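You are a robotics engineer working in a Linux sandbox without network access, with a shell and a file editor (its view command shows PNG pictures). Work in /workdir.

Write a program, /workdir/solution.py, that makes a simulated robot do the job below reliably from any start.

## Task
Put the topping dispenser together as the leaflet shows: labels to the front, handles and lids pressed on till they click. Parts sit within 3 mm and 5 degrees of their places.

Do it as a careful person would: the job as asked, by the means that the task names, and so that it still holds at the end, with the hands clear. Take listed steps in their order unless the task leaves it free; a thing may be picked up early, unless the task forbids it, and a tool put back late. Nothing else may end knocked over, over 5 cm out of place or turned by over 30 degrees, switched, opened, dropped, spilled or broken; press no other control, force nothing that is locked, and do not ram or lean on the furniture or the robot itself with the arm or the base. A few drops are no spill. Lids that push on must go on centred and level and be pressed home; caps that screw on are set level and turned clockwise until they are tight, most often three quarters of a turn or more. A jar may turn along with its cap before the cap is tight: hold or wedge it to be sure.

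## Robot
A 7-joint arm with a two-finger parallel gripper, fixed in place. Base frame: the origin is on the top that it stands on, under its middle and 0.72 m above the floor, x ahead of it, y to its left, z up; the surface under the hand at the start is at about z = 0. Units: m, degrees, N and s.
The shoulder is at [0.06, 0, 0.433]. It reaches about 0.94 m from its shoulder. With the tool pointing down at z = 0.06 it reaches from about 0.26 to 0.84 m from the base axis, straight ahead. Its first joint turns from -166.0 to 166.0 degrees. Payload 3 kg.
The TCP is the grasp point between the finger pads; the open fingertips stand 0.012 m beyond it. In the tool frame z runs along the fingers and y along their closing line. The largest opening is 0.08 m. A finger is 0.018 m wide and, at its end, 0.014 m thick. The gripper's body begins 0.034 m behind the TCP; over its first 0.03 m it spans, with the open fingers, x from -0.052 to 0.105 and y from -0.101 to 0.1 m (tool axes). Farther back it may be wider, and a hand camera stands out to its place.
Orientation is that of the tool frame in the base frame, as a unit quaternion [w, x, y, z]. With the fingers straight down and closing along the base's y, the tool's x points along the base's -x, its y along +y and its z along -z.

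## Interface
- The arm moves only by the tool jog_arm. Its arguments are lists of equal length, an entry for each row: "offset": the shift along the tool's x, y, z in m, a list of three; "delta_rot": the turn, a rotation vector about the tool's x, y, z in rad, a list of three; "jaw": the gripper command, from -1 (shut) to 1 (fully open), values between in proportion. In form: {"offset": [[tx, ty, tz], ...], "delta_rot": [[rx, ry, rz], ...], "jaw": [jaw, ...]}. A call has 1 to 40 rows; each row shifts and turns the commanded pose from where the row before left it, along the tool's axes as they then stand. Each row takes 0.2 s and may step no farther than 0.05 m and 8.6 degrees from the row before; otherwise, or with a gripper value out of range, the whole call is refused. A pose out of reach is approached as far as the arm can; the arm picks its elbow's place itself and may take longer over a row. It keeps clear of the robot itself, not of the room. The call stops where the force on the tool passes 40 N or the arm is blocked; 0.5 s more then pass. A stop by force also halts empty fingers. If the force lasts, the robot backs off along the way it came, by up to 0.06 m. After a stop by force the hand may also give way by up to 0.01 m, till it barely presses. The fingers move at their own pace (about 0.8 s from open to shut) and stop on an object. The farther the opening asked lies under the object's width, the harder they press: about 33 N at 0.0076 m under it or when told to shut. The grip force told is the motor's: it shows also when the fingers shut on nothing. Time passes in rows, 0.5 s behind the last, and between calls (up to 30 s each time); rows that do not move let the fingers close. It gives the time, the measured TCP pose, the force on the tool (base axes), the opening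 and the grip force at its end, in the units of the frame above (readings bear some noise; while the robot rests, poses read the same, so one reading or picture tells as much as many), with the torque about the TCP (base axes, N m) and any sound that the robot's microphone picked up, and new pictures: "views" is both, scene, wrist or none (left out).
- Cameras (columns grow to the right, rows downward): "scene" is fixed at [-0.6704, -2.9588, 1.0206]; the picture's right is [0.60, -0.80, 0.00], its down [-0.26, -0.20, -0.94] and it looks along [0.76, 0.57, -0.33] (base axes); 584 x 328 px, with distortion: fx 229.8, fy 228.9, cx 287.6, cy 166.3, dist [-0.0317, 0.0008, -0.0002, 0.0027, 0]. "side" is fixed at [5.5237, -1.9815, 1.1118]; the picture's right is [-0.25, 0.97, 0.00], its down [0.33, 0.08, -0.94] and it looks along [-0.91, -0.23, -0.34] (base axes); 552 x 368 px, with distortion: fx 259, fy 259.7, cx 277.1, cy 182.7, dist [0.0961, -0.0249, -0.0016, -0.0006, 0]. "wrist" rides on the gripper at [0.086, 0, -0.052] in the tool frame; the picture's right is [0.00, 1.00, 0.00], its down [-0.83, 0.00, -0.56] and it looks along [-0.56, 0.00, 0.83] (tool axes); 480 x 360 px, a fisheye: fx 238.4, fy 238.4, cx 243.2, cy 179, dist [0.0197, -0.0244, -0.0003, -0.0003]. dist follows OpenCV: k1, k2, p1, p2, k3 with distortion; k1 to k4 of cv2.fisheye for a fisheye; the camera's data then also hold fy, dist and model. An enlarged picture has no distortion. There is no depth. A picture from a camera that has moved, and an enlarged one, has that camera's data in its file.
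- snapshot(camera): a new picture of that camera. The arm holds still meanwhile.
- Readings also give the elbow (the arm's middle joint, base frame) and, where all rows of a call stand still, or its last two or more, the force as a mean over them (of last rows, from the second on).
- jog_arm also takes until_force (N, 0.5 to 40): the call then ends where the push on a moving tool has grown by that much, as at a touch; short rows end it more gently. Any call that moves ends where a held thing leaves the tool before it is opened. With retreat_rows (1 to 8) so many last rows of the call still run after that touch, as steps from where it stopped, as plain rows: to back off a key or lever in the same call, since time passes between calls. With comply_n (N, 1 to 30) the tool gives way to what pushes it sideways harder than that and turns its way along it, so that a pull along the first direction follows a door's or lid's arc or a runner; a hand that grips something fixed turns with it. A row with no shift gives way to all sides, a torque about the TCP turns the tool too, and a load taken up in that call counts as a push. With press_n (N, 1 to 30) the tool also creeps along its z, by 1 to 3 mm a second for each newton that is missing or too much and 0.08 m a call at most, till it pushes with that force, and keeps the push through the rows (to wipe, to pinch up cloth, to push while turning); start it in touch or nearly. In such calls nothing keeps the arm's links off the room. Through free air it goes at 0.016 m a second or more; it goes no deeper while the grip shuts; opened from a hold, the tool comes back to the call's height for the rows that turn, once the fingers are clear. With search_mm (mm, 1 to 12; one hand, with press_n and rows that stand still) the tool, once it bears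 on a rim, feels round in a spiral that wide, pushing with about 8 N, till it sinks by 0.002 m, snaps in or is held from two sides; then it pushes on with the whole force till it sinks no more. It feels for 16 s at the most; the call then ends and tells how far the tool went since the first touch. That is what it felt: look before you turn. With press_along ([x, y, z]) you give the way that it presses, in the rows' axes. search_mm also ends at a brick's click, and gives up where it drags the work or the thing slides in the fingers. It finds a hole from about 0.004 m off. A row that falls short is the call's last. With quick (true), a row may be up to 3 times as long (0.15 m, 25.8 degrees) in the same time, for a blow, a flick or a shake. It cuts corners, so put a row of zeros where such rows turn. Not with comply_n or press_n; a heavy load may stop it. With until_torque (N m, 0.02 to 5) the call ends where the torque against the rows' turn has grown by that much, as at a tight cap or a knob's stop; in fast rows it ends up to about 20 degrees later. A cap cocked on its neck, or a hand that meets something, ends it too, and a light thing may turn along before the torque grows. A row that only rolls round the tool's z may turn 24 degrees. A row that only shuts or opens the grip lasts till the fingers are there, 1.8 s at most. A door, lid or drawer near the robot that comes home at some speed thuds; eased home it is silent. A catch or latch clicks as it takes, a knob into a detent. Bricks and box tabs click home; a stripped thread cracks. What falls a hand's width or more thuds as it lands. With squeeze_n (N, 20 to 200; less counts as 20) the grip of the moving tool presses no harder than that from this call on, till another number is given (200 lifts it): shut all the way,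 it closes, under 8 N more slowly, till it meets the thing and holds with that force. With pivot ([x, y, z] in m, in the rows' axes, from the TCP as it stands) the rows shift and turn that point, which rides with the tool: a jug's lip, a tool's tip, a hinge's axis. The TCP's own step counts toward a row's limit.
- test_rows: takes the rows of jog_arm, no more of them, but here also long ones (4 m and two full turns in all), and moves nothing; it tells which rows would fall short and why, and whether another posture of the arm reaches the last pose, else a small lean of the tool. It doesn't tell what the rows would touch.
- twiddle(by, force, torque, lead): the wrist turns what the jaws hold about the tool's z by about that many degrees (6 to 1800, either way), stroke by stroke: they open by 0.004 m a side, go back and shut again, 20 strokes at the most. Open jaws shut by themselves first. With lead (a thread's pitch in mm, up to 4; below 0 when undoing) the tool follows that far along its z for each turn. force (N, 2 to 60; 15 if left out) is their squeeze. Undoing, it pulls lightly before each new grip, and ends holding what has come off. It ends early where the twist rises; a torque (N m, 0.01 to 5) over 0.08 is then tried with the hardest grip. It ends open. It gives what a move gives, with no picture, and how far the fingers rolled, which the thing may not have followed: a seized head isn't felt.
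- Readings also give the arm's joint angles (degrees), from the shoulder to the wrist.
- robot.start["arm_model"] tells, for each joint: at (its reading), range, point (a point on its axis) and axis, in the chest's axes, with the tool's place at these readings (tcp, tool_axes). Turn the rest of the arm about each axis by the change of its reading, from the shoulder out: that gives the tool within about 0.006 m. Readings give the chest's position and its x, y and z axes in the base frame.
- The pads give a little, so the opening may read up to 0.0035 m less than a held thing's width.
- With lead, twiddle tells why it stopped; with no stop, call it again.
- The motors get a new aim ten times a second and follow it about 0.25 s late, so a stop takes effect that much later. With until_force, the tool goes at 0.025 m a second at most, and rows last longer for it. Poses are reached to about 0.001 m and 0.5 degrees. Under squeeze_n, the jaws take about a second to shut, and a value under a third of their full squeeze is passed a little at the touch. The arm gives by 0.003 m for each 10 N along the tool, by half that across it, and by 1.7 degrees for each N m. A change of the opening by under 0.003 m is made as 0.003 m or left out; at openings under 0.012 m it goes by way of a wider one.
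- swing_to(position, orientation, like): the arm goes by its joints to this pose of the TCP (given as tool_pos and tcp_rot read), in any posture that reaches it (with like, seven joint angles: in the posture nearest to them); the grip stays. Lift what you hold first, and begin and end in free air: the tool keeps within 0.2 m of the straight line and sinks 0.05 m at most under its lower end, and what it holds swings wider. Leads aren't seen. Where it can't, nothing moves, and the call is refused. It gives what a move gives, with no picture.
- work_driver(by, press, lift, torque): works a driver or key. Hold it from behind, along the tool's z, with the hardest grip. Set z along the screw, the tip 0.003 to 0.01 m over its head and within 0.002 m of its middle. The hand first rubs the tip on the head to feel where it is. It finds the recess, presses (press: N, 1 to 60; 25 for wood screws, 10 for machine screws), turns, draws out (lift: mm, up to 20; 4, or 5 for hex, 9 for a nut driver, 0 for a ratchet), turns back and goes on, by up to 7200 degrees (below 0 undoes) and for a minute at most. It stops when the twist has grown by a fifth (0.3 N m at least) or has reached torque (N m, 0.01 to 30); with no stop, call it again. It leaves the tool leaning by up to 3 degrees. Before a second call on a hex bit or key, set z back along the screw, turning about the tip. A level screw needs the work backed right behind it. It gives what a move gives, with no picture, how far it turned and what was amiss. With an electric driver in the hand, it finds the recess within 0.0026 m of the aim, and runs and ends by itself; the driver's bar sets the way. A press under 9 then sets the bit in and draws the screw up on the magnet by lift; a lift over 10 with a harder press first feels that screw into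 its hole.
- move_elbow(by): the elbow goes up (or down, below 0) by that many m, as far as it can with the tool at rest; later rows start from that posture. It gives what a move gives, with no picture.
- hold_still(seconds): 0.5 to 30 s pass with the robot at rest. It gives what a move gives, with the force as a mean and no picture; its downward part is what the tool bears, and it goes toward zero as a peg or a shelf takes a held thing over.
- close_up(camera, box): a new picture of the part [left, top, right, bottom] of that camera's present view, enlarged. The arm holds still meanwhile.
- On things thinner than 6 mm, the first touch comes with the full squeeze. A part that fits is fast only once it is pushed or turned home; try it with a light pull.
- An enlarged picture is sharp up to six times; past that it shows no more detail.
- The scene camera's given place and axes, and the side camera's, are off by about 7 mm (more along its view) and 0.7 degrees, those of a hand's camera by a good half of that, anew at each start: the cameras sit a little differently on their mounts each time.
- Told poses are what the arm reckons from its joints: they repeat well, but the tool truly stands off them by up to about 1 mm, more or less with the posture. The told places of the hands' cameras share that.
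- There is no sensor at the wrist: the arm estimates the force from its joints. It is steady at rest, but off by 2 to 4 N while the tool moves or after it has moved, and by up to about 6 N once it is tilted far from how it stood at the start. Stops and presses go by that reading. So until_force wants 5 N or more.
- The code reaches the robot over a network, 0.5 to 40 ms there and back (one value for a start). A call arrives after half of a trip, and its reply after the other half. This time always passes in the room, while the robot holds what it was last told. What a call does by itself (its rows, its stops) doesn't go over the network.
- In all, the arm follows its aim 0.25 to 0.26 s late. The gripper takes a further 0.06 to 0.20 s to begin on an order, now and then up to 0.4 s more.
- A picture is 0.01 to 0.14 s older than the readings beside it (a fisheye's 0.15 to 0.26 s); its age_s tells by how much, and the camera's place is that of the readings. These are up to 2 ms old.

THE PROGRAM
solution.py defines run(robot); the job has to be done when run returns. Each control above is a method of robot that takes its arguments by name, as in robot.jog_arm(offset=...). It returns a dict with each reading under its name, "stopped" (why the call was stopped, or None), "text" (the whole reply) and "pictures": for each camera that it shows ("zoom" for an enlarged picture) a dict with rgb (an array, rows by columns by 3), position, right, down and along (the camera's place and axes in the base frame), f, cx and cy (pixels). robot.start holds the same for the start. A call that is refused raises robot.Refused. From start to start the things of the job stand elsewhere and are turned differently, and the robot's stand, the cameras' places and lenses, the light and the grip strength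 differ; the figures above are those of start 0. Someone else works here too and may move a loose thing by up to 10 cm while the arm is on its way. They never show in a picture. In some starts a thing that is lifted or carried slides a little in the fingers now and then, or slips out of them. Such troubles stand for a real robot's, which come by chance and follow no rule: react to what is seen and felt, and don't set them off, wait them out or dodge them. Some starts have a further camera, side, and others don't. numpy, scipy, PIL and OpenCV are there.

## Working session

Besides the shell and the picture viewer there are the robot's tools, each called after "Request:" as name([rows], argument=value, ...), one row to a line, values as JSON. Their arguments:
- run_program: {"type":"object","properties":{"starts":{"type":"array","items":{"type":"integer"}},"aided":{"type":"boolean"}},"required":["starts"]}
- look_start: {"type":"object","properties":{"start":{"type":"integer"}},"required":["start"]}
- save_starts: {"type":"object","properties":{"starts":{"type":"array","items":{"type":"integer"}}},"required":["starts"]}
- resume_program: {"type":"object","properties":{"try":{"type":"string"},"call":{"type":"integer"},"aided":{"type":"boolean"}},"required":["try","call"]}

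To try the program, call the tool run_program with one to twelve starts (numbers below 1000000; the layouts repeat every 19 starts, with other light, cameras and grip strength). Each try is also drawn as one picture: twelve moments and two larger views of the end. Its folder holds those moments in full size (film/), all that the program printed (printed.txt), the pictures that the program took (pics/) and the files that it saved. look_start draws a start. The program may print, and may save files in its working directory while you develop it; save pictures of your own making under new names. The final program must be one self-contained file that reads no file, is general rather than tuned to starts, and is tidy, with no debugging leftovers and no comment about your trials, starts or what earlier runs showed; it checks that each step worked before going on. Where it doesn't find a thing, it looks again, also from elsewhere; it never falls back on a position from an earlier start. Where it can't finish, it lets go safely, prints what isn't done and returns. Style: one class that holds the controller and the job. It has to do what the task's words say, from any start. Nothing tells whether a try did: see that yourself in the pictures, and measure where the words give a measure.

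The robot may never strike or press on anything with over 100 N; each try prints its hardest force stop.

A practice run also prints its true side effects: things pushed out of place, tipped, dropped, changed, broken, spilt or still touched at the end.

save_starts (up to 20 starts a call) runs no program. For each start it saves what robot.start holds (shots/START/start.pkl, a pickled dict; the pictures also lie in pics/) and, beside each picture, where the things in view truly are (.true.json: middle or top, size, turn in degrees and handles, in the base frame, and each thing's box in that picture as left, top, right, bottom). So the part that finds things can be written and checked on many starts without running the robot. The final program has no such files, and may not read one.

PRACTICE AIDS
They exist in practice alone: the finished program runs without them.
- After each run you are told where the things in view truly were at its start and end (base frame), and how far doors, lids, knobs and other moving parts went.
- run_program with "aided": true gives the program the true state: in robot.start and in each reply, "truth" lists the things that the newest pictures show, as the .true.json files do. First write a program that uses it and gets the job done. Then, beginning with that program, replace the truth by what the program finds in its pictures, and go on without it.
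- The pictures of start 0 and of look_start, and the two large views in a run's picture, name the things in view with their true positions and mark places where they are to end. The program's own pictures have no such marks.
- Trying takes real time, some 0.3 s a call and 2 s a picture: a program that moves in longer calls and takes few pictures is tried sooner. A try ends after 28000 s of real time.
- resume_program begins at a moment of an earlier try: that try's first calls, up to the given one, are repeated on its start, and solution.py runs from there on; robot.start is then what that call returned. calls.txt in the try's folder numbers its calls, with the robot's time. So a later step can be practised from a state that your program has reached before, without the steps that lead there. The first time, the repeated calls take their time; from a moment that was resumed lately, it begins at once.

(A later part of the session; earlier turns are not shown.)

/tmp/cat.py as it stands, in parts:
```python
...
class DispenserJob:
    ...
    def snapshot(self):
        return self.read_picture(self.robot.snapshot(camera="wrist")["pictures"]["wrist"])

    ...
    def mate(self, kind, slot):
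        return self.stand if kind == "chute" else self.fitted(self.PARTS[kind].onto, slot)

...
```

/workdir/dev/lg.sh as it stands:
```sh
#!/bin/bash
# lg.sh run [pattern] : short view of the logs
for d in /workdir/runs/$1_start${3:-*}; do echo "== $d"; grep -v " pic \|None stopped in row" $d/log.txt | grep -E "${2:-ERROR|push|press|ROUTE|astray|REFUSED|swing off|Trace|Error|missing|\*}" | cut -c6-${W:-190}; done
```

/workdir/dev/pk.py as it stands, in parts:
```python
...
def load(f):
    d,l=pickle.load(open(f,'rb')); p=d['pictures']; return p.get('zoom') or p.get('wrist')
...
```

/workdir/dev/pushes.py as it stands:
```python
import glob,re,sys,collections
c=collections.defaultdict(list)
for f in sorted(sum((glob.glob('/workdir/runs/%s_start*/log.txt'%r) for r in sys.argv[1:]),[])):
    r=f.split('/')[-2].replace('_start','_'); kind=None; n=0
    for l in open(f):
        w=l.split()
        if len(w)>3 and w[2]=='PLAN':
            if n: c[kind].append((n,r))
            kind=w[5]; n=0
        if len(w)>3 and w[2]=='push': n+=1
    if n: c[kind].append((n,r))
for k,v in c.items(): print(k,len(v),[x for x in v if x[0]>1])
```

Request:
run_program(starts=[68,69,70,71,72,73,74,75,76,77,78,79], aided=true)

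```text
start 68: the program ran to its end; ended at 944 s after 532 calls; force stops 0; side effects: none; picture: runs/040_start68/film.png
truly, at the start (base frame, m): dispenser stand middle [0.349, 0.332, 0.053], turned 111.0 degrees; chute middle [0.375, -0.052, 0.042], turned -44.0 degrees; paddle wheel middle [0.505, 0.085, 0.018], turned -159.0 degrees; green hopper middle [0.284, 0.522, 0.048], turned -163.0 degrees; chute middle [0.51, 0.302, 0.042], turned 112.0 degrees; paddle wheel middle [0.395, 0.55, 0.018], turned -153.0 degrees; orange hopper middle [0.263, 0.081, 0.048], turned -86.0 degrees; dispenser handle middle [0.542, 0.183, 0.01], turned 74.0 degrees; hopper lid middle [0.523, -0.029, 0.013], turned -70.0 degrees; dispenser handle middle [0.489, 0.386, 0.01], turned -78.0 degrees; hopper lid middle [0.479, 0.551, 0.013], turned -94.0 degrees; leaflet middle [0.078, 0.44, 0.133], turned 107.0 degrees
truly, at the end (base frame, m): dispenser stand middle [0.349, 0.332, 0.053], turned 111.0 degrees; chute middle [0.365, 0.284, 0.119], turned -69.0 degrees; paddle wheel middle [0.37, 0.286, 0.13], turned 111.0 degrees; green hopper middle [0.365, 0.284, 0.199], turned 111.0 degrees; chute middle [0.329, 0.378, 0.119], turned -69.0 degrees; paddle wheel middle [0.336, 0.381, 0.13], turned 111.0 degrees; orange hopper middle [0.328, 0.378, 0.199], turned 111.0 degrees; dispenser handle middle [0.37, 0.393, 0.13], turned -69.0 degrees; hopper lid middle [0.365, 0.284, 0.252], turned -159.0 degrees; dispenser handle middle [0.404, 0.299, 0.13], turned 111.0 degrees; hopper lid middle [0.328, 0.378, 0.252], turned -69.0 degrees
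truly, parts that move: breakfast box left inner wall turns from 90 (shut) to 0 (open) degrees: 0 at the start, 0 to 0 on the way, 0 at the end; breakfast box left wall top turns from 90 (shut) to 0 (open) degrees: 0 at the start, 0 to 0 on the way, 0 at the end; breakfast box left outer wall turns from 90 (shut) to 0 (open) degrees: -0 at the start, -0 to -0 on the way, -0 at the end; breakfast box left front ear turns from 90 (shut) to 0 (open) degrees: -0 at the start, -0 to -0 on the way, -0 at the end; breakfast box left back ear turns from 90 (shut) to 0 (open) degrees: 0 at the start, 0 to 0 on the way, 0 at the end
The dispenser is put together.

start 69: the program ran to its end; ended at 837 s after 491 calls; force stops 0; side effects: none; picture: runs/040_start69/film.png
truly, at the start (base frame, m): dispenser stand middle [0.454, -0.035, 0.053], turned 128.0 degrees; chute middle [0.304, -0.074, 0.042], turned -120.0 degrees; paddle wheel middle [0.395, -0.343, 0.018], turned 111.0 degrees; green hopper middle [0.503, 0.105, 0.048], turned -55.0 degrees; chute middle [0.61, 0.052, 0.042], turned 41.0 degrees; paddle wheel middle [0.659, -0.015, 0.018], turned 151.0 degrees; orange hopper middle [0.309, -0.305, 0.048], turned -137.0 degrees; dispenser handle middle [0.463, -0.206, 0.01], turned 175.0 degrees; hopper lid middle [0.319, -0.418, 0.013], turned 60.0 degrees; dispenser handle middle [0.588, -0.128, 0.01], turned 123.0 degrees
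truly, at the end (base frame, m): dispenser stand middle [0.454, -0.035, 0.053], turned 128.0 degrees; chute middle [0.483, -0.076, 0.119], turned -52.0 degrees; green hopper middle [0.483, -0.076, 0.199], turned 128.0 degrees; chute middle [0.421, 0.003, 0.119], turned -52.0 degrees; paddle wheel middle [0.428, 0.008, 0.13], turned 128.0 degrees; orange hopper middle [0.421, 0.003, 0.199], turned 129.0 degrees; dispenser handle middle [0.517, -0.049, 0.13], turned 129.0 degrees; hopper lid middle [0.421, 0.003, 0.252], turned -141.0 degrees; dispenser handle middle [0.457, 0.03, 0.13], turned 129.0 degrees; hopper lid middle [0.483, -0.076, 0.252], turned -142.0 degrees
truly, parts that move: breakfast box left inner wall turns from 90 (shut) to 0 (open) degrees: 0 at the start, 0 to 0 on the way, 0 at the end; breakfast box left wall top turns from 90 (shut) to 0 (open) degrees: 0 at the start, 0 to 0 on the way, 0 at the end; breakfast box left outer wall turns from 90 (shut) to 0 (open) degrees: -0 at the start, -0 to -0 on the way, -0 at the end; breakfast box left front ear turns from 90 (shut) to 0 (open) degrees: -0 at the start, -0 to -0 on the way, -0 at the end
The dispenser is put together.

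start 70: the program ran to its end; ended at 800 s after 483 calls; force stops 0; side effects: none; picture: runs/040_start70/film.png
truly, at the start (base frame, m): dispenser stand middle [0.292, 0.248, 0.053], turned 91.0 degrees; chute middle [0.466, 0.25, 0.042], turned 117.0 degrees; paddle wheel middle [0.456, 0.095, 0.018], turned -164.0 degrees; green hopper middle [0.415, 0.666, 0.048], turned 37.0 degrees; chute middle [0.286, 0.447, 0.042], turned -144.0 degrees; paddle wheel middle [0.432, 0.44, 0.018], turned -137.0 degrees; orange hopper middle [0.311, 0.029, 0.048], turned -22.0 degrees; dispenser handle middle [0.383, 0.088, 0.01], turned 101.0 degrees; hopper lid middle [0.491, -0.02, 0.013], turned 86.0 degrees; dispenser handle middle [0.393, 0.342, 0.01], turned 110.0 degrees; hopper lid middle [0.417, 0.552, 0.013], turned -43.0 degrees
truly, at the end (base frame, m): dispenser stand middle [0.292, 0.248, 0.053], turned 91.0 degrees; chute middle [0.289, 0.198, 0.119], turned 90.0 degrees; paddle wheel middle [0.295, 0.299, 0.13], turned 91.0 degrees; green hopper middle [0.289, 0.198, 0.199], turned 90.0 degrees; chute middle [0.288, 0.299, 0.119], turned 91.0 degrees; orange hopper middle [0.288, 0.299, 0.199], turned 91.0 degrees; dispenser handle middle [0.333, 0.198, 0.13], turned -90.0 degrees; hopper lid middle [0.289, 0.198, 0.252], turned -180.0 degrees; dispenser handle middle [0.331, 0.299, 0.13], turned -89.0 degrees; hopper lid middle [0.288, 0.299, 0.252], turned -89.0 degrees
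truly, parts that move: breakfast box left inner wall turns from 90 (shut) to 0 (open) degrees: 0 at the start, 0 to 0 on the way, 0 at the end; breakfast box left wall top turns from 90 (shut) to 0 (open) degrees: 0 at the start, 0 to 0 on the way, 0 at the end; breakfast box left front ear turns from 90 (shut) to 0 (open) degrees: -0 at the start, -0 to -0 on the way, -0 at the end; breakfast box left outer wall turns from 90 (shut) to 0 (open) degrees: -0 at the start, -0 to -0 on the way, -0 at the end
The dispenser is put together.

start 71: the program ran to its end; ended at 871 s after 511 calls; force stops 0; side effects: none; picture: runs/040_start71/film.png
truly, at the start (base frame, m): dispenser stand middle [0.246, 0.254, 0.053], turned 79.0 degrees; chute middle [0.347, 0.021, 0.042], turned 69.0 degrees; paddle wheel middle [0.501, 0.04, 0.018], turned 164.0 degrees; green hopper middle [0.377, 0.484, 0.048], turned -94.0 degrees; chute middle [0.275, 0.428, 0.042], turned -76.0 degrees; paddle wheel middle [0.479, 0.463, 0.018], turned -173.0 degrees; orange hopper middle [0.394, 0.136, 0.048], turned -80.0 degrees; dispenser handle middle [0.465, 0.186, 0.01], turned -63.0 degrees; hopper lid middle [0.469, -0.073, 0.013], turned -157.0 degrees; dispenser handle middle [0.366, 0.416, 0.01], turned 166.0 degrees; hopper lid middle [0.393, 0.688, 0.013], turned -146.0 degrees; leaflet middle [0.033, 0.474, 0.133], turned 85.0 degrees
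truly, at the end (base frame, m): dispenser stand middle [0.246, 0.254, 0.053], turned 79.0 degrees; chute middle [0.234, 0.206, 0.119], turned 79.0 degrees; paddle wheel middle [0.24, 0.205, 0.13], turned 79.0 degrees; green hopper middle [0.234, 0.206, 0.199], turned 79.0 degrees; chute middle [0.253, 0.304, 0.119], turned -101.0 degrees; orange hopper middle [0.252, 0.305, 0.199], turned 79.0 degrees; dispenser handle middle [0.276, 0.198, 0.13], turned 79.0 degrees; hopper lid middle [0.234, 0.206, 0.252], turned 169.0 degrees; dispenser handle middle [0.294, 0.296, 0.13], turned -105.0 degrees; hopper lid middle [0.252, 0.305, 0.252], turned 169.0 degrees
truly, parts that move: breakfast box left back ear turns from 90 (shut) to 0 (open) degrees: 0 at the start, 0 to 0 on the way, 0 at the end; breakfast box left front ear turns from 90 (shut) to 0 (open) degrees: -0 at the start, -0 to -0 on the way, -0 at the end; breakfast box left lid wing turns from 90 (shut) to 0 (open) degrees: 0 at the start, 0 to 0 on the way, 0 at the end; breakfast box lid turns from 90 (shut) to 0 (open) degrees: -0 at the start, -0 to -0 on the way, -0 at the end
The dispenser is put together.

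start 72: the program ran to its end; ended at 850 s after 505 calls; force stops 0; side effects: none; picture: runs/040_start72/film.png
truly, at the start (base frame, m): dispenser stand middle [0.335, 0.208, 0.053], turned 140.0 degrees; chute middle [0.376, 0.037, 0.042], turned -153.0 degrees; paddle wheel middle [0.508, 0.001, 0.018], turned -164.0 degrees; green hopper middle [0.416, 0.434, 0.048], turned 110.0 degrees; chute middle [0.429, 0.545, 0.042], turned -30.0 degrees; paddle wheel middle [0.509, 0.351, 0.018], turned -158.0 degrees; orange hopper middle [0.529, 0.117, 0.048], turned -106.0 degrees; dispenser handle middle [0.52, 0.19, 0.01], turned 136.0 degrees; hopper lid middle [0.435, -0.11, 0.013], turned 127.0 degrees; dispenser handle middle [0.494, 0.254, 0.01], turned 88.0 degrees; hopper lid middle [0.535, 0.614, 0.013], turned -13.0 degrees
truly, at the end (base frame, m): dispenser stand middle [0.335, 0.208, 0.053], turned 140.0 degrees; chute middle [0.371, 0.174, 0.119], turned -40.0 degrees; green hopper middle [0.371, 0.174, 0.199], turned 140.0 degrees; chute middle [0.295, 0.239, 0.119], turned -41.0 degrees; paddle wheel middle [0.3, 0.245, 0.13], turned 140.0 degrees; orange hopper middle [0.295, 0.239, 0.199], turned 140.0 degrees; dispenser handle middle [0.4, 0.207, 0.13], turned -41.0 degrees; hopper lid middle [0.295, 0.239, 0.252], turned -40.0 degrees; dispenser handle middle [0.324, 0.272, 0.13], turned -40.0 degrees; hopper lid middle [0.371, 0.174, 0.252], turned 50.0 degrees
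truly, parts that move: breakfast box left inner wall turns from 90 (shut) to 0 (open) degrees: 0 at the start, 0 to 0 on the way, 0 at the end; breakfast box left wall top turns from 90 (shut) to 0 (open) degrees: 0 at the start, 0 to 0 on the way, 0 at the end; breakfast box left outer wall turns from 90 (shut) to 0 (open) degrees: -0 at the start, -0 to -0 on the way, -0 at the end; breakfast box lid turns from 90 (shut) to 0 (open) degrees: -0 at the start, -0 to -0 on the way, -0 at the end
The dispenser is put together.

start 73: the program ran to its end; ended at 767 s after 459 calls; force stops 0; side effects: none; picture: runs/040_start73/film.png
truly, at the start (base frame, m): dispenser stand middle [0.276, 0.251, 0.053], turned 178.0 degrees; chute middle [0.273, 0.03, 0.042], turned -175.0 degrees; paddle wheel middle [0.464, 0.019, 0.018], turned -159.0 degrees; green hopper middle [0.316, 0.382, 0.048], turned -49.0 degrees; chute middle [0.447, 0.629, 0.042], turned -49.0 degrees; paddle wheel middle [0.444, 0.405, 0.018], turned 179.0 degrees; orange hopper middle [0.341, 0.12, 0.048], turned -143.0 degrees; dispenser handle middle [0.498, 0.155, 0.01], turned 98.0 degrees; hopper lid middle [0.388, -0.082, 0.013], turned 165.0 degrees; dispenser handle middle [0.474, 0.264, 0.01], turned 42.0 degrees; hopper lid middle [0.487, 0.517, 0.013], turned 92.0 degrees
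truly, at the end (base frame, m): dispenser stand middle [0.276, 0.251, 0.053], turned 178.0 degrees; chute middle [0.326, 0.246, 0.119], turned -2.0 degrees; paddle wheel middle [0.226, 0.258, 0.13], turned 178.0 degrees; green hopper middle [0.327, 0.246, 0.199], turned 178.0 degrees; chute middle [0.226, 0.25, 0.119], turned 178.0 degrees; orange hopper middle [0.226, 0.25, 0.199], turned 178.0 degrees; dispenser handle middle [0.227, 0.294, 0.13], turned -2.0 degrees; hopper lid middle [0.226, 0.25, 0.252], turned -92.0 degrees; dispenser handle middle [0.328, 0.29, 0.13], turned -2.0 degrees; hopper lid middle [0.327, 0.246, 0.252], turned -2.0 degrees
truly, parts that move: breakfast box front wall turns from 90 (shut) to 0 (open) degrees: 0 at the start, 0 to 0 on the way, 0 at the end; breakfast box back wall turns from 90 (shut) to 0 (open) degrees: -0 at the start, -0 to -0 on the way, -0 at the end; breakfast box lid turns from 90 (shut) to 0 (open) degrees: -0 at the start, -0 to -0 on the way, -0 at the end; breakfast box left inner wall turns from 90 (shut) to 0 (open) degrees: 0 at the start, 0 to 0 on the way, 0 at the end
The dispenser is put together.

start 74: the program ran to its end; ended at 1188 s after 684 calls; force stops 0; side effects: none; picture: runs/040_start74/film.png
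truly, at the start (base frame, m): dispenser stand middle [0.312, 0.263, 0.053], turned 83.0 degrees; chute middle [0.35, 0.079, 0.042], turned 120.0 degrees; paddle wheel middle [0.452, 0.05, 0.018], turned 167.0 degrees; green hopper middle [0.373, 0.461, 0.048], turned -159.0 degrees; chute middle [0.487, 0.664, 0.042], turned -109.0 degrees; paddle wheel middle [0.448, 0.442, 0.018], turned -176.0 degrees; orange hopper middle [0.301, -0.024, 0.048], turned 88.0 degrees; dispenser handle middle [0.457, 0.188, 0.01], turned 83.0 degrees; hopper lid middle [0.529, -0.05, 0.013], turned -141.0 degrees; dispenser handle middle [0.51, 0.381, 0.01], turned 133.0 degrees; hopper lid middle [0.456, 0.564, 0.013], turned 102.0 degrees; leaflet middle [0.074, 0.525, 0.133], turned 93.0 degrees
truly, at the end (base frame, m): dispenser stand middle [0.312, 0.263, 0.053], turned 83.0 degrees; chute middle [0.303, 0.214, 0.119], turned -98.0 degrees; green hopper middle [0.304, 0.214, 0.199], turned 82.0 degrees; chute middle [0.316, 0.313, 0.119], turned -97.0 degrees; orange hopper middle [0.316, 0.314, 0.199], turned 83.0 degrees; dispenser handle middle [0.346, 0.208, 0.13], turned 82.0 degrees; hopper lid middle [0.304, 0.214, 0.252], turned 82.0 degrees; dispenser handle middle [0.358, 0.308, 0.13], turned -97.0 degrees; hopper lid middle [0.316, 0.314, 0.252], turned -7.0 degrees
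truly, parts that move: breakfast box front wall turns from 90 (shut) to 0 (open) degrees: 0 at the start, 0 to 0 on the way, 0 at the end; breakfast box back wall turns from 90 (shut) to 0 (open) degrees: -0 at the start, -0 to -0 on the way, -0 at the end; breakfast box left inner wall turns from 90 (shut) to 0 (open) degrees: 0 at the start, 0 to 0 on the way, 0 at the end; breakfast box left wall top turns from 90 (shut) to 0 (open) degrees: 0 at the start, 0 to 0 on the way, 0 at the end; breakfast box left outer wall turns from 90 (shut) to 0 (open) degrees: -0 at the start, -0 to -0 on the way, -0 at the end; breakfast box left back ear turns from 90 (shut) to 0 (open) degrees: 0 at the start, 0 to 0 on the way, 0 at the end; breakfast box left front ear turns from 90 (shut) to 0 (open) degrees: -0 at the start, -0 to -0 on the way, -0 at the end; breakfast box left lid wing turns from 90 (shut) to 0 (open) degrees: 0 at the start, 0 to 0 on the way, 0 at the end
The dispenser is put together.

start 75: the program ran to its end; ended at 1186 s after 683 calls; force stops 0; side effects: none; picture: runs/040_start75/film.png
truly, at the start (base frame, m): dispenser stand middle [0.28, 0.224, 0.053], turned -33.0 degrees; chute middle [0.352, -0.05, 0.042], turned -95.0 degrees; paddle wheel middle [0.43, 0.018, 0.018], turned 171.0 degrees; green hopper middle [0.388, 0.638, 0.048], turned -77.0 degrees; chute middle [0.279, 0.402, 0.042], turned 132.0 degrees; paddle wheel middle [0.376, 0.438, 0.018], turned 163.0 degrees; orange hopper middle [0.292, 0.035, 0.048], turned 68.0 degrees; dispenser handle middle [0.462, 0.112, 0.01], turned 18.0 degrees; hopper lid middle [0.457, -0.071, 0.013], turned -80.0 degrees; dispenser handle middle [0.483, 0.376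, 0.01], turned -88.0 degrees; hopper lid middle [0.404, 0.555, 0.013], turned 92.0 degrees
truly, at the end (base frame, m): dispenser stand middle [0.28, 0.225, 0.053], turned -33.0 degrees; chute middle [0.324, 0.2, 0.119], turned -33.0 degrees; paddle wheel middle [0.321, 0.194, 0.13], turned -33.0 degrees; green hopper middle [0.24, 0.255, 0.199], turned -33.0 degrees; chute middle [0.24, 0.255, 0.119], turned -33.0 degrees; orange hopper middle [0.324, 0.2, 0.199], turned -33.0 degrees; dispenser handle middle [0.301, 0.164, 0.13], turned -33.0 degrees; hopper lid middle [0.324, 0.2, 0.252], turned 57.0 degrees; dispenser handle middle [0.218, 0.22, 0.13], turned -33.0 degrees; hopper lid middle [0.24, 0.255, 0.252], turned 147.0 degrees
truly, parts that move: breakfast box left inner wall turns from 90 (shut) to 0 (open) degrees: 0 at the start, 0 to 0 on the way, 0 at the end; breakfast box left outer wall turns from 90 (shut) to 0 (open) degrees: -0 at the start, -0 to -0 on the way, -0 at the end; breakfast box left front ear turns from 90 (shut) to 0 (open) degrees: -0 at the start, -0 to -0 on the way, -0 at the end; breakfast box left back ear turns from 90 (shut) to 0 (open) degrees: 0 at the start, 0 to 0 on the way, 0 at the end; breakfast box left lid wing turns from 90 (shut) to 0 (open) degrees: 0 at the start, 0 to 0 on the way, 0 at the end; breakfast box left wall top turns from 90 (shut) to 0 (open) degrees: 0 at the start, 0 to 0 on the way, 0 at the end
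The dispenser is put together.

start 76: the program ran to its end; ended at 992 s after 592 calls; force stops 0; side effects: none; picture: runs/040_start76/film.png
truly, at the start (base frame, m): dispenser stand middle [0.334, -0.171, 0.053], turned 163.0 degrees; chute middle [0.182, -0.323, 0.042], turned -76.0 degrees; paddle wheel middle [0.359, -0.392, 0.018], turned 141.0 degrees; green hopper middle [0.567, -0.022, 0.048], turned -47.0 degrees; chute middle [0.449, 0.022, 0.042], turned -31.0 degrees; paddle wheel middle [0.632, -0.099, 0.018], turned 178.0 degrees; orange hopper middle [0.123, -0.181, 0.048], turned -33.0 degrees; dispenser handle middle [0.503, -0.26, 0.01], turned 46.0 degrees; hopper lid middle [0.221, -0.448, 0.013], turned 50.0 degrees; dispenser handle middle [0.538, -0.209, 0.01], turned -93.0 degrees; hopper lid middle [0.677, 0.063, 0.013], turned 9.0 degrees
truly, at the end (base frame, m): dispenser stand middle [0.334, -0.171, 0.053], turned 163.0 degrees; chute middle [0.285, -0.159, 0.119], turned -17.0 degrees; paddle wheel middle [0.287, -0.152, 0.13], turned 163.0 degrees; green hopper middle [0.381, -0.189, 0.199], turned 163.0 degrees; chute middle [0.381, -0.189, 0.119], turned -17.0 degrees; orange hopper middle [0.285, -0.16, 0.199], turned 163.0 degrees; dispenser handle middle [0.393, -0.148, 0.13], turned -17.0 degrees; hopper lid middle [0.285, -0.16, 0.252], turned 163.0 degrees; dispenser handle middle [0.297, -0.117, 0.13], turned -17.0 degrees; hopper lid middle [0.381, -0.189, 0.252], turned 163.0 degrees
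truly, parts that move: breakfast box left inner wall turns from 90 (shut) to 0 (open) degrees: 0 at the start, 0 to 0 on the way, 0 at the end; breakfast box left wall top turns from 90 (shut) to 0 (open) degrees: 0 at the start, 0 to 0 on the way, 0 at the end; breakfast box left outer wall turns from 90 (shut) to 0 (open) degrees: -0 at the start, -0 to -0 on the way, -0 at the end; breakfast box left front ear turns from 90 (shut) to 0 (open) degrees: -0 at the start, -0 to -0 on the way, -0 at the end; breakfast box left back ear turns from 90 (shut) to 0 (open) degrees: 0 at the start, 0 to 0 on the way, 0 at the end
The dispenser is put together.

start 77: the program ran to its end; ended at 1002 s after 605 calls; force stops 0; side effects: none; picture: runs/040_start77/film.png
truly, at the start (base frame, m): dispenser stand middle [0.273, -0.189, 0.053], turned 138.0 degrees; chute middle [0.376, -0.079, 0.042], turned -3.0 degrees; paddle wheel middle [0.305, -0.395, 0.018], turned 88.0 degrees; green hopper middle [0.519, -0.067, 0.048], turned 102.0 degrees; chute middle [0.444, -0.023, 0.042], turned 133.0 degrees; paddle wheel middle [0.564, -0.146, 0.018], turned 134.0 degrees; orange hopper middle [0.084, -0.263, 0.048], turned -92.0 degrees; dispenser handle middle [0.467, -0.161, 0.01], turned 125.0 degrees; dispenser handle middle [0.468, -0.251, 0.01], turned 44.0 degrees; hopper lid middle [0.647, 0.069, 0.013], turned 37.0 degrees; leaflet middle [0.36, 0.241, 0.133], turned 59.0 degrees; apple juice pack middle [0.665, 0.247, 0.016], turned 129.0 degrees
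truly, at the end (base frame, m): dispenser stand middle [0.273, -0.189, 0.053], turned 138.0 degrees; chute middle [0.233, -0.157, 0.119], turned -42.0 degrees; paddle wheel middle [0.238, -0.152, 0.13], turned 139.0 degrees; green hopper middle [0.307, -0.225, 0.199], turned 138.0 degrees; chute middle [0.307, -0.225, 0.119], turned 138.0 degrees; orange hopper middle [0.233, -0.157, 0.199], turned 138.0 degrees; dispenser handle middle [0.262, -0.125, 0.13], turned 139.0 degrees; hopper lid middle [0.307, -0.225, 0.252], turned 48.0 degrees; dispenser handle middle [0.336, -0.192, 0.13], turned -42.0 degrees; hopper lid middle [0.233, -0.157, 0.252], turned -42.0 degrees
truly, parts that move: breakfast box left inner wall turns from 90 (shut) to 0 (open) degrees: 0 at the start, 0 to 0 on the way, 0 at the end; breakfast box left wall top turns from 90 (shut) to 0 (open) degrees: 0 at the start, 0 to 0 on the way, 0 at the end; breakfast box left outer wall turns from 90 (shut) to 0 (open) degrees: -0 at the start, -0 to -0 on the way, -0 at the end; breakfast box left front ear turns from 90 (shut) to 0 (open) degrees: -0 at the start, -0 to -0 on the way, -0 at the end; breakfast box left back ear turns from 90 (shut) to 0 (open) degrees: 0 at the start, 0 to 0 on the way, 0 at the end
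The dispenser is put together.

start 78: the program ran to its end; ended at 900 s after 532 calls; force stops 0; side effects: none; picture: runs/040_start78/film.png
truly, at the start (base frame, m): dispenser stand middle [0.335, 0.246, 0.053], turned -64.0 degrees; chute middle [0.411, 0.069, 0.042], turned 57.0 degrees; paddle wheel middle [0.531, 0.049, 0.018], turned -180.0 degrees; green hopper middle [0.425, 0.497, 0.048], turned 90.0 degrees; chute middle [0.238, 0.442, 0.042], turned -54.0 degrees; paddle wheel middle [0.528, 0.404, 0.018], turned 170.0 degrees; orange hopper middle [0.275, 0.044, 0.048], turned -25.0 degrees; dispenser handle middle [0.504, 0.15, 0.01], turned 123.0 degrees; hopper lid middle [0.435, -0.029, 0.013], turned 148.0 degrees; dispenser handle middle [0.5, 0.237, 0.01], turned 36.0 degrees; hopper lid middle [0.504, 0.584, 0.013], turned 150.0 degrees
truly, at the end (base frame, m): dispenser stand middle [0.335, 0.246, 0.053], turned -64.0 degrees; chute middle [0.316, 0.292, 0.119], turned 116.0 degrees; green hopper middle [0.316, 0.292, 0.199], turned -64.0 degrees; chute middle [0.36, 0.202, 0.119], turned -64.0 degrees; paddle wheel middle [0.309, 0.288, 0.13], turned -64.0 degrees; orange hopper middle [0.36, 0.202, 0.199], turned -64.0 degrees; dispenser handle middle [0.322, 0.183, 0.13], turned -52.0 degrees; hopper lid middle [0.316, 0.292, 0.252], turned -154.0 degrees; dispenser handle middle [0.277, 0.272, 0.13], turned 116.0 degrees; hopper lid middle [0.36, 0.202, 0.252], turned 116.0 degrees
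truly, parts that move: breakfast box left inner wall turns from 90 (shut) to 0 (open) degrees: 0 at the start, 0 to 0 on the way, 0 at the end; breakfast box left outer wall turns from 90 (shut) to 0 (open) degrees: -0 at the start, -0 to -0 on the way, -0 at the end; breakfast box left wall top turns from 90 (shut) to 0 (open) degrees: 0 at the start, 0 to 0 on the way, 0 at the end; breakfast box left front ear turns from 90 (shut) to 0 (open) degrees: -0 at the start, -0 to -0 on the way, -0 at the end
The dispenser is put together.

start 79: the program ran to its end; ended at 869 s after 521 calls; force stops 0; side effects: none; picture: runs/040_start79/film.png
truly, at the start (base frame, m): dispenser stand middle [0.376, 0.235, 0.053], turned 115.0 degrees; chute middle [0.4, 0.057, 0.042], turned 77.0 degrees; paddle wheel middle [0.532, 0.15, 0.018], turned 157.0 degrees; green hopper middle [0.303, 0.437, 0.048], turned -179.0 degrees; chute middle [0.426, 0.556, 0.042], turned -94.0 degrees; paddle wheel middle [0.414, 0.424, 0.018], turned -152.0 degrees; orange hopper middle [0.377, -0.032, 0.048], turned -163.0 degrees; dispenser handle middle [0.521, 0.253, 0.01], turned -21.0 degrees; hopper lid middle [0.529, -0.044, 0.013], turned 167.0 degrees; dispenser handle middle [0.515, 0.339, 0.01], turned -126.0 degrees; hopper lid middle [0.492, 0.664, 0.013], turned -31.0 degrees; leaflet middle [0.107, 0.475, 0.133], turned 88.0 degrees; apple juice pack middle [0.295, 0.745, 0.016], turned 174.0 degrees
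truly, at the end (base frame, m): dispenser stand middle [0.376, 0.235, 0.053], turned 115.0 degrees; chute middle [0.352, 0.278, 0.119], turned 115.0 degrees; green hopper middle [0.394, 0.188, 0.199], turned 115.0 degrees; chute middle [0.394, 0.188, 0.119], turned -65.0 degrees; paddle wheel middle [0.359, 0.282, 0.13], turned 115.0 degrees; orange hopper middle [0.352, 0.278, 0.199], turned 115.0 degrees; dispenser handle middle [0.392, 0.297, 0.13], turned 115.0 degrees; hopper lid middle [0.394, 0.188, 0.252], turned -155.0 degrees; dispenser handle middle [0.435, 0.206, 0.13], turned 115.0 degrees; hopper lid middle [0.352, 0.278, 0.252], turned -65.0 degrees
truly, parts that move: breakfast box left inner wall turns from 90 (shut) to 0 (open) degrees: 0 at the start, 0 to 0 on the way, 0 at the end; breakfast box left outer wall turns from 90 (shut) to 0 (open) degrees: -0 at the start, -0 to -0 on the way, -0 at the end; breakfast box left wall top turns from 90 (shut) to 0 (open) degrees: 0 at the start, 0 to 0 on the way, 0 at the end; breakfast box left front ear turns from 90 (shut) to 0 (open) degrees: -0 at the start, -0 to -0 on the way, -0 at the end; breakfast box left back ear turns from 90 (shut) to 0 (open) degrees: 0 at the start, 0 to 0 on the way, 0 at the end; breakfast box left lid wing turns from 90 (shut) to 0 (open) degrees: 0 at the start, 0 to 0 on the way, 0 at the end
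The dispenser is put together.
```

```bash
cd /workdir; W=130 dev/lg.sh 040 "ERROR|DROPPED|HANGING|found below|SHOVE|Trace|blocked" | cut -c1-140; grep -E "seated handle|push .*snap" runs/040_start78/log.txt runs/040_start71/log.txt | cut -c1-230; cd dev; python3 - <<'E'
import pickle,glob
for s in (78,71):
    for f in sorted(glob.glob('/workdir/runs/040_start%d/d*.pkl'%s))[-3:]:
        print(s,[ {k:t[k] for k in t if k not in('box',)} for t in pickle.load(open(f,'rb'))['truth'] if 'handle' in t['name']][:2]); break
E
```

```text
== /workdir/runs/040_start68
 124 ERROR chute 0 it isn't where it lay
== /workdir/runs/040_start69
== /workdir/runs/040_start70
 240 ERROR wheel 0 it isn't where it lay
== /workdir/runs/040_start71
== /workdir/runs/040_start72
== /workdir/runs/040_start73
== /workdir/runs/040_start74
 398 ERROR handle 0 the arm was stopped
 400 DROPPED handle [0.461 0.147 0.082] T[-17.20 58.00 68.90] y40.6 t170
 496 ERROR handle 0 the arm was stopped
 497 DROPPED handle [0.424 0.185 0.142] T[55.90 -34.90 117.00] y24.4 t90
 752 ERROR handle 1 the arm was stopped
 754 DROPPED handle [0.452 0.438 0.047] T[-7.10 25.50 37.30] y45.4 t0
1091 ERROR lid 1 the arm was stopped
1093 DROPPED lid [0.347 0.487 0.148] T[-5.60 0.1 147.80] y-2.5 t0
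== /workdir/runs/040_start75
 284 ERROR wheel 0 the wheel has slid too far in the fingers
 694 ERROR handle 1 the handle slipped out of the fingers
 696 DROPPED handle [0.428 0.068 0.036] T[28.60 0.2 26.20] y12.1 t0
 754 ERROR handle 1 the arm was stopped
 756 DROPPED handle [0.413 0.073 0.141] T[195.60 -146.10 10.50] y-75.2 t90
 987 ERROR hopper 1 the arm was stopped
 989 DROPPED hopper [0.405 0.054 0.04] T[-10.20 -17.30 36.90] y7.6 t0
== /workdir/runs/040_start76
 462 ERROR handle 1 it isn't where it lay
== /workdir/runs/040_start77
 504 ERROR handle 1 the handle doesn't go in
 534 ERROR handle 1 it isn't where it lay
== /workdir/runs/040_start78
 142 ERROR chute 1 it isn't where it lay
== /workdir/runs/040_start79
 660 ERROR hopper 1 the arm was stopped
 662 DROPPED hopper [0.257 0.06 0.046] T[20.80 19.70 42.20] y-5.0 t0
runs/040_start78/log.txt:1000  535 push 0.498 [0 -0.5 -0.1 0.1 0.2 0.1] [-1.60 1.50 0] snap T[0.3 -0.2 -0.6] y-61.7 t90 rel[50.50 -38.00 130.00] -118
runs/040_start78/log.txt:1028  547 seated handle 1 0.792 [-0.1 -0.7 0.7 0.3 -0.1 -0] T[0.8 0 -0.5] y-11.8 t90 rel[50.50 -40.20 130.00] 12
runs/040_start78/log.txt:1165  639 push -0.538 [-0.2 0.5 -0.5 0 0 -0.2] [-4.58 -3.27 0.76] snap T[0.5 0.3 -1.10] y-3.1 t91 rel[-49.70 -38.10 130.00] -177
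runs/040_start78/log.txt:1180  649 seated handle 1 0.679 [0.1 0.1 0.8 -0.4 -0.1 -1.20] T[1.10 1.00 -0.6] y0.2 t90 rel[-49.20 -41.60 130.00] -180
runs/040_start78/log.txt:1535  897 seated handle 1 0.767 [0.1 -0.6 2.40 0.3 -0.2 -0.1] T[0 0.1 -0.4] y-11.6 t90 rel[50.90 -39.30 130.00] 12
runs/040_start78/log.txt:1536  897 seated handle 1 0.802 [2.60 -4.10 6.80 -1.90 -0 0.5] T[0.6 0.7 -0.4] y0.4 t90 rel[-48.80 -40.70 130.00] -180
runs/040_start71/log.txt: 974  497 push -0.484 [0.5 0.5 0.2 -0.2 0.1 0.4] [1.72 -3.17 -0.53] snap T[-0.3 0.9 -0.5] y0.3 t91 rel[-48.60 -38.00 130.00] 0
runs/040_start71/log.txt: 995  506 seated handle 1 0.699 [-1.10 0.2 -0.5 -0.2 0.1 -2.10] T[1.30 1.90 -0.7] y-0.0 t90 rel[-50.40 -39.30 130.00] 0
runs/040_start71/log.txt:1177  619 push -0.0479 [0.2 0 0.4 -0.7 0.1 -0.1] [4.21 -3.84 -0.14] snap T[0.6 0.3 -1.20] y-50.1 t90 rel[50.00 -37.10 131.00] -130
runs/040_start71/log.txt:1193  629 seated handle 1 0.705 [-0.5 0.6 0.2 0.4 0 -0.7] T[0.8 0.7 -0.5] y5.0 t90 rel[49.40 -39.30 130.00] 175
runs/040_start71/log.txt:1537  867 seated handle 1 0.736 [-1.40 0.3 2.40 0.4 0.1 0] T[1.20 0.9 0.1] y4.1 t90 rel[50.40 -39.10 130.00] 176
runs/040_start71/log.txt:1538  867 seated handle 1 0.815 [-0.1 -0.9 1.90 0.2 0.5 -0.2] T[0.3 0.7 0.1] y0.1 t90 rel[-49.20 -40.10 130.00] 0
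78 [{'name': 'dispenser handle', 'centre': [0.322, 0.183, 0.13], 'size': [0.032, 0.032, 0.02], 'yaw': -52.0, 'tilt': 90, 'foot_top_z': [0.114, 0.146]}, {'name': 'dispenser handle', 'centre': [0.277, 0.272, 0.13], 'size': [0.032, 0.032, 0.02], 'yaw': 116.0, 'tilt': 90, 'foot_top_z': [0.11, 0.15]}]
71 [{'name': 'dispenser handle', 'centre': [0.276, 0.198, 0.13], 'size': [0.032, 0.032, 0.02], 'yaw': 79.0, 'tilt': 90, 'foot_top_z': [0.111, 0.149]}, {'name': 'dispenser handle', 'centre': [0.294, 0.296, 0.13], 'size': [0.032, 0.032, 0.02], 'yaw': -105.0, 'tilt': 90, 'foot_top_z': [0.114, 0.146]}]
```

```bash
cd /workdir; awk '$2>=455 && $2<=540' runs/040_start77/log.txt | grep -v " pic " | cut -c6-215 | head -50; cd dev; python3 pushes.py 040 | tail -20 | cut -c1-200
```

```text
 457 grip handle 0.716 [1.70 -0.3 -1.30 0.2 -3.90 -0.3] 0.719 [1.70 -0.3 -1.40 0.3 -4.00 -0.4] T[-0.1 -0.2 1.60] y-75.2 t87
 457 mate chute 0.882 [-0.1 0.4 1.20 0 0 0] 0.882 [-0.1 0.4 1.20 0 0 0] T[-0.6 -0.3 0.3] y-0.0 t0
 464 grip handle 0.73 [0.2 0.4 0.1 0.2 -0.1 -0.2] 0.741 [0.2 0.4 0.1 0.3 -0.1 -0.3] T[-0.7 -0.1 2.30] y41.1 t91
 464 mate chute 0.846 [0.2 0 0.2 0 0 0] 0.846 [0.2 0 0.2 0 0 0] T[-0.8 -0.2 0.5] y-0.0 t0
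 472   * None stopped in row 7: the force on the tool changed by as much as was asked; the commanded pos [-0.8 0.9 -0.2]
 472 push 9.35 [-0.6 -9.40 0.6 0 -0.2 -0.1] [-0.8 0.9 -0.2]  T[-0.6 -0.1 2.20] y52.8 t91 rel[49.20 -47.20 129.00] 127
 474 grip handle 0.751 [-0.2 0.1 0.1 0.1 0.5 -0.1] 0.754 [-0.2 0.1 0.1 0.1 0.5 -0.1] T[-0.5 -0.9 1.70] y35.0 t91
 474 mate chute 0.864 [0 0.4 -0.1 0 0 0] 0.865 [0 0.4 -0.1 0 0 0] T[-0 -0.4 0.4] y-0.0 t0
 482   * None stopped in row 7: the force on the tool changed by as much as was asked; the commanded pos [-0.6 1.60 1.10]
 482 push 10.07 [-0.3 -10.10 0.8 -0.1 -0.2 -0.1] [-0.6 1.60 1.10]  T[-0.6 -0.6 2.40] y33.9 t90 rel[49.90 -47.90 129.00] 146
 484 grip handle 0.761 [-0.1 0 -0.2 0 -0.1 -0] 0.764 [-0.1 -0 -0.1 -0 -0.1 0] T[-0.7 -0.2 1.90] y16.2 t90
 484 mate chute 0.86 [0.2 -0.5 0 0 0 0] 0.861 [0.2 -0.5 0 0 0 0] T[0.2 -0.9 0.4] y-0.0 t0
 492   * None stopped in row 6: the force on the tool changed by as much as was asked; the commanded pos [-0.9 2.00 0.9]
 492 push 10.00 [-0.4 -10.00 0.5 0.3 -0.1 -0] [-0.9 2.00 0.9]  T[-0.3 -0.2 2.10] y49.0 t91 rel[49.90 -47.90 129.00] 131
 494 grip handle 0.749 [-0.1 0.3 0.3 0.1 0.2 -0.1] 0.748 [-0.1 0.3 0.3 0.1 0.2 -0.1] T[-0.9 -0.2 1.60] y25.1 t90
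 494 mate chute 0.873 [0.2 0.7 0.1 0 0 0] 0.874 [0.2 0.7 0.1 0 0 0] T[-0.4 -0.3 0.5] y-0.0 t0
 500 unsettled [-0.7 0.2 0.8 -0.2 -0.3 0.2] [10.90 15.10 -19.10 162.30 -48.90 41.50 -7.90]
 502   * None stopped in row 7: the force on the tool changed by as much as was asked; the commanded pos [-1.20 1.40 -0.5]
 502 push 9.66 [0 -9.70 0.6 -0.1 0.3 0.1] [-1.20 1.40 -0.5]  T[-0.5 -0.6 2.10] y12.1 t90 rel[50.60 -47.30 129.00] 168
 504 ERROR handle 1 the handle doesn't go in
 508 grip handle 0.611 [0.2 -0.9 0.1 -0.2 0.1 0.2] 0.611 [0.2 -0.9 0.1 -0.2 0.1 0.2] T[0.2 -0.9 1.90] y20.5 t90
 508 creep (32 [18.00 17.00 12.00 10.00 8.00 8.00 9.00 8.00])
 519 grip handle 0.713 [0.3 0.5 0.3 -0.1 -0.2 0.1] 0.714 [0.3 0.5 0.3 -0.1 -0.2 0.1] T[-1.60 0.1 1.40] y-71.9 t87
 524   * None stopped in row 9: the force on the tool changed by as much as was asked; the commanded pos [-2.10 2.00 0]
 524 put handle [-0.2 -0.2 0.8 -0 -0.2 -0.1] [-2.10 2.00 0]
 530 cramped ()
 530 PLAN handle 1 fit 30 54.05 [0.24 -30.42 0.132 82.43 15.69 29.29]
 534 look handle 0.399 [1.40 0.5 -0.3 0 -0 0.7] T[0.2 1.30 -0.2] y-89.0 t87
 534 ERROR handle 1 it isn't where it lay
fit 122 [(3, '040_69'), (2, '040_69'), (2, '040_72'), (2, '040_75'), (3, '040_76'), (2, '040_77'), (4, '040_77'), (2, '040_78')]
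```

```bash
cd /workdir/dev; cat > hp.py <<'E'
import glob,re,sys,numpy as np
rows=[]
for d in sorted(sum((glob.glob('/workdir/runs/%s_start*'%r) for r in sys.argv[1:]),[])):
    try: L=open(d+'/log.txt').read().splitlines()
    except: continue
    kind=None; mate=None
    for l in L:
        w=l.split()
        if len(w)<4: continue
        if w[2]=='PLAN': kind=w[3]; n=0; tilt=w[6]; pol=re.findall(r'\[(.*?)\]',l)[0].split()
        if w[2]=='mate' and 'T[' in l: mate=np.array(re.search(r'T\[(.*?)\]',l).group(1).split(),float)
        if w[2]=='push' and 'rel[' in l:
            n+=1; T=np.array(re.search(r'T\[(.*?)\]',l).group(1).split(),float); dl=np.array(re.findall(r'\[(.*?)\]',l)[0].split(),float)
            rel=np.array(re.search(r'rel\[(.*?)\]',l).group(1).split(),float)
            ok=float(w[3])<{'handle':5,'lid':5,'hopper':4.5}.get(kind,6)
            rows.append((kind,ok,n,d.split('/')[-1],tilt,pol[0],T[2]-mate[2],dl[2],abs(rel[0])-50,rel[2],float(w[3])))
for k in ('chute','wheel','handle','hopper','lid'):
    r=[x for x in rows if x[0]==k]; print(k,len(r),'fail',sum(not x[1] for x in r))
    for x in r:
        if not x[1]: print('   ',x[2:6],np.round(x[6:],1))
h=np.array([x[6] for x in rows if x[0]=='handle' and x[1]]); print('ok z err',h.mean(),h.std())
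E
python3 hp.py 031 032 034 035 040 | cut -c1-100
```

```text
Traceback (most recent call last):
  File "/workdir/dev/hp.py", line 16, in <module>
    rows.append((kind,ok,n,d.split('/')[-1],tilt,pol[0],T[2]-mate[2],dl[2],abs(rel[0])-50,rel[2],float(w[3])))
                                                             ~~~~^^^
TypeError: 'NoneType' object is not subscriptable
```

```bash
cd /workdir/dev; sed -i 's/kind=None; mate=None/kind=None; mate=np.zeros(3)/' hp.py; python3 hp.py 031 032 034 035 040 | cut -c1-100
```

```text
chute 96 fail 4
    (1, '032_start20', 'fit', '0.234') [ -0.4  11.4  -0.3 131.   11.4]
    (1, '034_start41', 'fit', '0.385') [  0.4  10.2  -0.7 129.   10.2]
    (1, '040_start72', '10', '0.336') [ 3.00e-01  1.01e+01 -1.00e-01  1.29e+02  1.00e+01]
    (1, '040_start77', '0', '0.334') [1.20e+00 1.10e+01 1.00e-01 1.29e+02 1.10e+01]
wheel 84 fail 1
    (1, '040_start75', '10', '0.266') [-12.2  29.9   0.  172.   29.9]
handle 182 fail 21
    (1, '032_start21', 'fit', '0.345') [  0.9  -0.4  -0.8 129.   10.7]
    (2, '032_start21', 'fit', '0.345') [  0.5   0.2  -0.8 130.   10.1]
    (1, '032_start23', 'fit', '0.355') [ 1.00e-01 -2.00e-01  1.00e-01  1.30e+02  1.12e+01]
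    (1, '034_start38', 'fit', '0.363') [  0.9   0.5  -1.  130.   11.5]
    (1, '034_start47', 'fit', '0.401') [ 5.00e-01  1.00e-01 -8.00e-01  1.30e+02  1.16e+01]
    (1, '035_start50', 'fit', '0.464') [ 2.0e-01  1.0e-01 -3.0e-01  1.3e+02  8.8e+00]
    (2, '035_start50', 'fit', '0.464') [  0.2   1.    0.5 131.    8.2]
    (3, '035_start50', 'fit', '0.464') [  1.    0.9   0.5 130.    8.7]
    (1, '035_start52', 'fit', '0.38') [  0.6   0.4   0.  130.    7.3]
    (1, '035_start56', 'fit', '0.261') [-2.00e-01 -0.00e+00 -1.00e-01  1.29e+02  1.18e+01]
    (1, '035_start58', 'fit', '0.338') [ 1.30e+00  2.00e-01 -1.00e-01  1.29e+02  8.90e+00]
    (1, '040_start69', '10', '0.398') [  0.4   0.3  -0.7 130.    8.3]
    (2, '040_start69', '10', '0.398') [  0.2   1.1   0.7 131.    8.2]
    (1, '040_start75', '10', '0.262') [  0.9  -0.5  -0.6 129.   11.8]
    (1, '040_start76', '20', '0.363') [  0.7   0.6  -0.7 130.    9.2]
    (2, '040_start76', '20', '0.363') [  0.4   0.3  -0.7 130.    9.4]
    (1, '040_start77', '40', '0.24') [  1.7   0.6  -0.8 129.    9.4]
    (2, '040_start77', '40', '0.24') [ 2.00e+00  8.00e-01 -1.00e-01  1.29e+02  1.01e+01]
    (3, '040_start77', '40', '0.24') [ 1.70e+00  5.00e-01 -1.00e-01  1.29e+02  1.00e+01]
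    (4, '040_start77', '40', '0.24') [  1.6   0.6   0.6 129.    9.7]
    (1, '040_start78', '0', '0.312') [ 3.00e-01 -1.00e-01  1.00e-01  1.30e+02  1.06e+01]
hopper 74 fail 1
    (1, '040_start69', '-20', '0.429') [1.10e+00 8.50e+00 2.00e-01 2.06e+02 8.60e+00]
lid 76 fail 6
    (1, '034_start42', 'fit', '0.465') [ 2.00e-01  7.00e+00 -1.90e+00  2.59e+02  7.00e+00]
    (2, '034_start42', 'fit', '0.465') [ -0.8   6.1  -1.9 259.    6.1]
    (1, '034_start45', 'fit', '0.376') [  3.1   7.    1.7 256.    7. ]
    (2, '034_start45', 'fit', '0.376') [  3.5   7.3   1.7 256.    7.3]
    (3, '034_start45', 'fit', '0.376') [  0.7   6.6   0.7 258.    6.6]
    (4, '034_start45', 'fit', '0.376') [  1.4   7.2   1.7 258.    7.2]
ok z err 0.4236024844720498 5.663433055897048
```

```bash
cd /workdir; for s in 69 76 77 78 75; do grep -E " push (7|8|9|10|11)\.[0-9]+ .*t9[01] rel" runs/040_start$s/log.txt | head -1 | cut -c1-170; t=$(grep -E " push (7|8|9|10|11)\.[0-9]+ .*t9[01] rel" runs/040_start$s/log.txt | head -1 | awk '{print $2}'); awk -v t=$t '$2>t-9 && $2<t+1.5' runs/040_start$s/calls.txt | paste -sd'|'; done
cat > solution.py <<'E'
import numpy as np
from scipy.spatial.transform import Rotation
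def run(robot):
    r=robot.start
    tr=robot.snapshot(camera='wrist')['truth']
    st=[t for t in tr if t['name']=='dispenser stand'][0]
    a=np.radians(st['yaw']); X=np.array([np.cos(a),np.sin(a),0]); Y=np.array([-np.sin(a),np.cos(a),0]); Z=np.array([0,0,1.]); F=np.array([X,Y,Z])
    w,x,y,z=r['tcp_rot']; R=Rotation.from_quat([x,y,z,w]).as_matrix(); p0=np.array(r['tool_pos'])
    def go(v,n,**k):
        v=R.T@(np.array(v)@F)/1000/n
        r=robot.jog_arm(offset=[v.tolist()]*n+[[0,0,0]]*2,delta_rot=[[0,0,0]]*(n+2),jaw=[-1]*(n+2),**k)
        print(((np.array(r['tool_pos'])-p0)@F.T*1000).round(1),(F@r['wrist_force']).round(1),r.get('heard'),bool(r['stopped']))
        return r
    for off in ((0,0,0),(0,0,1),(1,0,0),(-2,0,0),(1,0,-2)):
        go(off,1); r=go((0,12,0),6,until_force=7)
        if r.get('heard'): break
E
```

```text
 815  415 push 8.27 [-0.4 -8.30 0.3 0.1 -0.1 0] [0 -0.6 -0.8]  T[-1.10 -1.20 0.1] y-13.7 t90 rel[49.30 -47.40 130.00] 14
228 406.6 s jog_arm|229 406.6 s close_up|230 409.0 s jog_arm|231 410.3 s jog_arm|232 411.7 s jog_arm|233 413.0 s jog_arm|234 415.0 s jog_arm
1228  683 push 9.17 [0.2 -9.20 0.6 0.2 -0.1 0.4] [-0.8 -0.9 2.20]  T[-1.80 -1.90 0.5] y-2.1 t91 rel[-49.30 -47.50 130.00] -178
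384 674.1 s jog_arm|385 675.4 s jog_arm|386 675.4 s close_up|387 677.5 s jog_arm|388 678.8 s jog_arm|389 680.1 s jog_arm|390 681.4 s jog_arm|391 683.4 s jog_arm
 899  472 push 9.35 [-0.6 -9.40 0.6 0 -0.2 -0.1] [-0.8 0.9 -0.2]  T[-0.6 -0.1 2.20] y52.8 t91 rel[49.20 -47.20 129.00] 127
259 463.5 s jog_arm|260 463.5 s close_up|261 465.8 s jog_arm|262 467.1 s jog_arm|263 468.5 s jog_arm|264 469.8 s jog_arm|265 471.7 s jog_arm
 972  524 push 10.59 [-0 -10.60 -0.1 -0 -0.5 0.1] [-1.20 0.5 0.1]  T[0.5 -0.6 -0.8] y31.3 t90 rel[50.10 -47.80 130.00] -31
285 515.1 s jog_arm|286 516.4 s jog_arm|287 516.4 s close_up|288 518.5 s jog_arm|289 519.8 s jog_arm|290 521.1 s jog_arm|291 522.4 s jog_arm|292 524.2 s jog_arm
1104  610 push 11.84 [-0.1 -11.80 -0.5 0.1 0.4 -0.1] [2.00 -0.7 -0.2]  T[-0.4 -0.5 0.1] y-0.0 t90 rel[-49.40 -48.80 129.00] 0
327 601.3 s jog_arm|328 602.6 s jog_arm|329 602.6 s close_up|330 604.7 s jog_arm|331 606.0 s jog_arm|332 607.3 s jog_arm|333 608.7 s jog_arm|334 610.3 s jog_arm
```

Request:
resume_program(try="040_start69", call=234, aided=true)

```text
start 69: the program ran to its end; ended at 418 s after 3 calls; force stops 0; side effects: topper knob1 is still touched; picture: runs/041_start69/film.png
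truly, at the start (base frame, m): dispenser stand middle [0.454, -0.035, 0.053], turned 128.0 degrees; chute middle [0.304, -0.074, 0.042], turned -120.0 degrees; paddle wheel middle [0.395, -0.343, 0.018], turned 111.0 degrees; green hopper middle [0.503, 0.105, 0.048], turned -55.0 degrees; chute middle [0.61, 0.052, 0.042], turned 41.0 degrees; paddle wheel middle [0.659, -0.015, 0.018], turned 151.0 degrees; orange hopper middle [0.309, -0.305, 0.048], turned -137.0 degrees; dispenser handle middle [0.463, -0.206, 0.01], turned 175.0 degrees; hopper lid middle [0.319, -0.418, 0.013], turned 60.0 degrees; dispenser handle middle [0.588, -0.128, 0.01], turned 123.0 degrees
truly, at the end (base frame, m): dispenser stand middle [0.454, -0.035, 0.053], turned 128.0 degrees; chute middle [0.483, -0.076, 0.119], turned -52.0 degrees; paddle wheel middle [0.489, -0.071, 0.13], turned 128.0 degrees; green hopper middle [0.503, 0.105, 0.048], turned -55.0 degrees; chute middle [0.421, 0.002, 0.119], turned -52.0 degrees; paddle wheel middle [0.425, 0.005, 0.13], turned 128.0 degrees; orange hopper middle [0.309, -0.305, 0.048], turned -137.0 degrees; dispenser handle middle [0.463, -0.206, 0.01], turned 175.0 degrees; hopper lid middle [0.319, -0.418, 0.013], turned 60.0 degrees; dispenser handle middle [0.453, 0.027, 0.13], turned 134.0 degrees; hopper lid middle [0.768, 0.026, 0.013], turned 71.0 degrees; leaflet middle [0.337, 0.241, 0.133], turned 57.0 degrees
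truly, parts that move: breakfast box left inner wall turns from 90 (shut) to 0 (open) degrees: 0 at the start, 0 to 0 on the way, 0 at the end; breakfast box left outer wall turns from 90 (shut) to 0 (open) degrees: -0 at the start, -0 to -0 on the way, -0 at the end; breakfast box left back ear turns from 90 (shut) to 0 (open) degrees: 0 at the start, 0 to 0 on the way, 0 at the end
[ 0.  -0.3  0.1] [-0.5  0.2 -0.7] None False
[0.  9.6 0.4] [ 0.3 -2.7 -0.7] snap False
```

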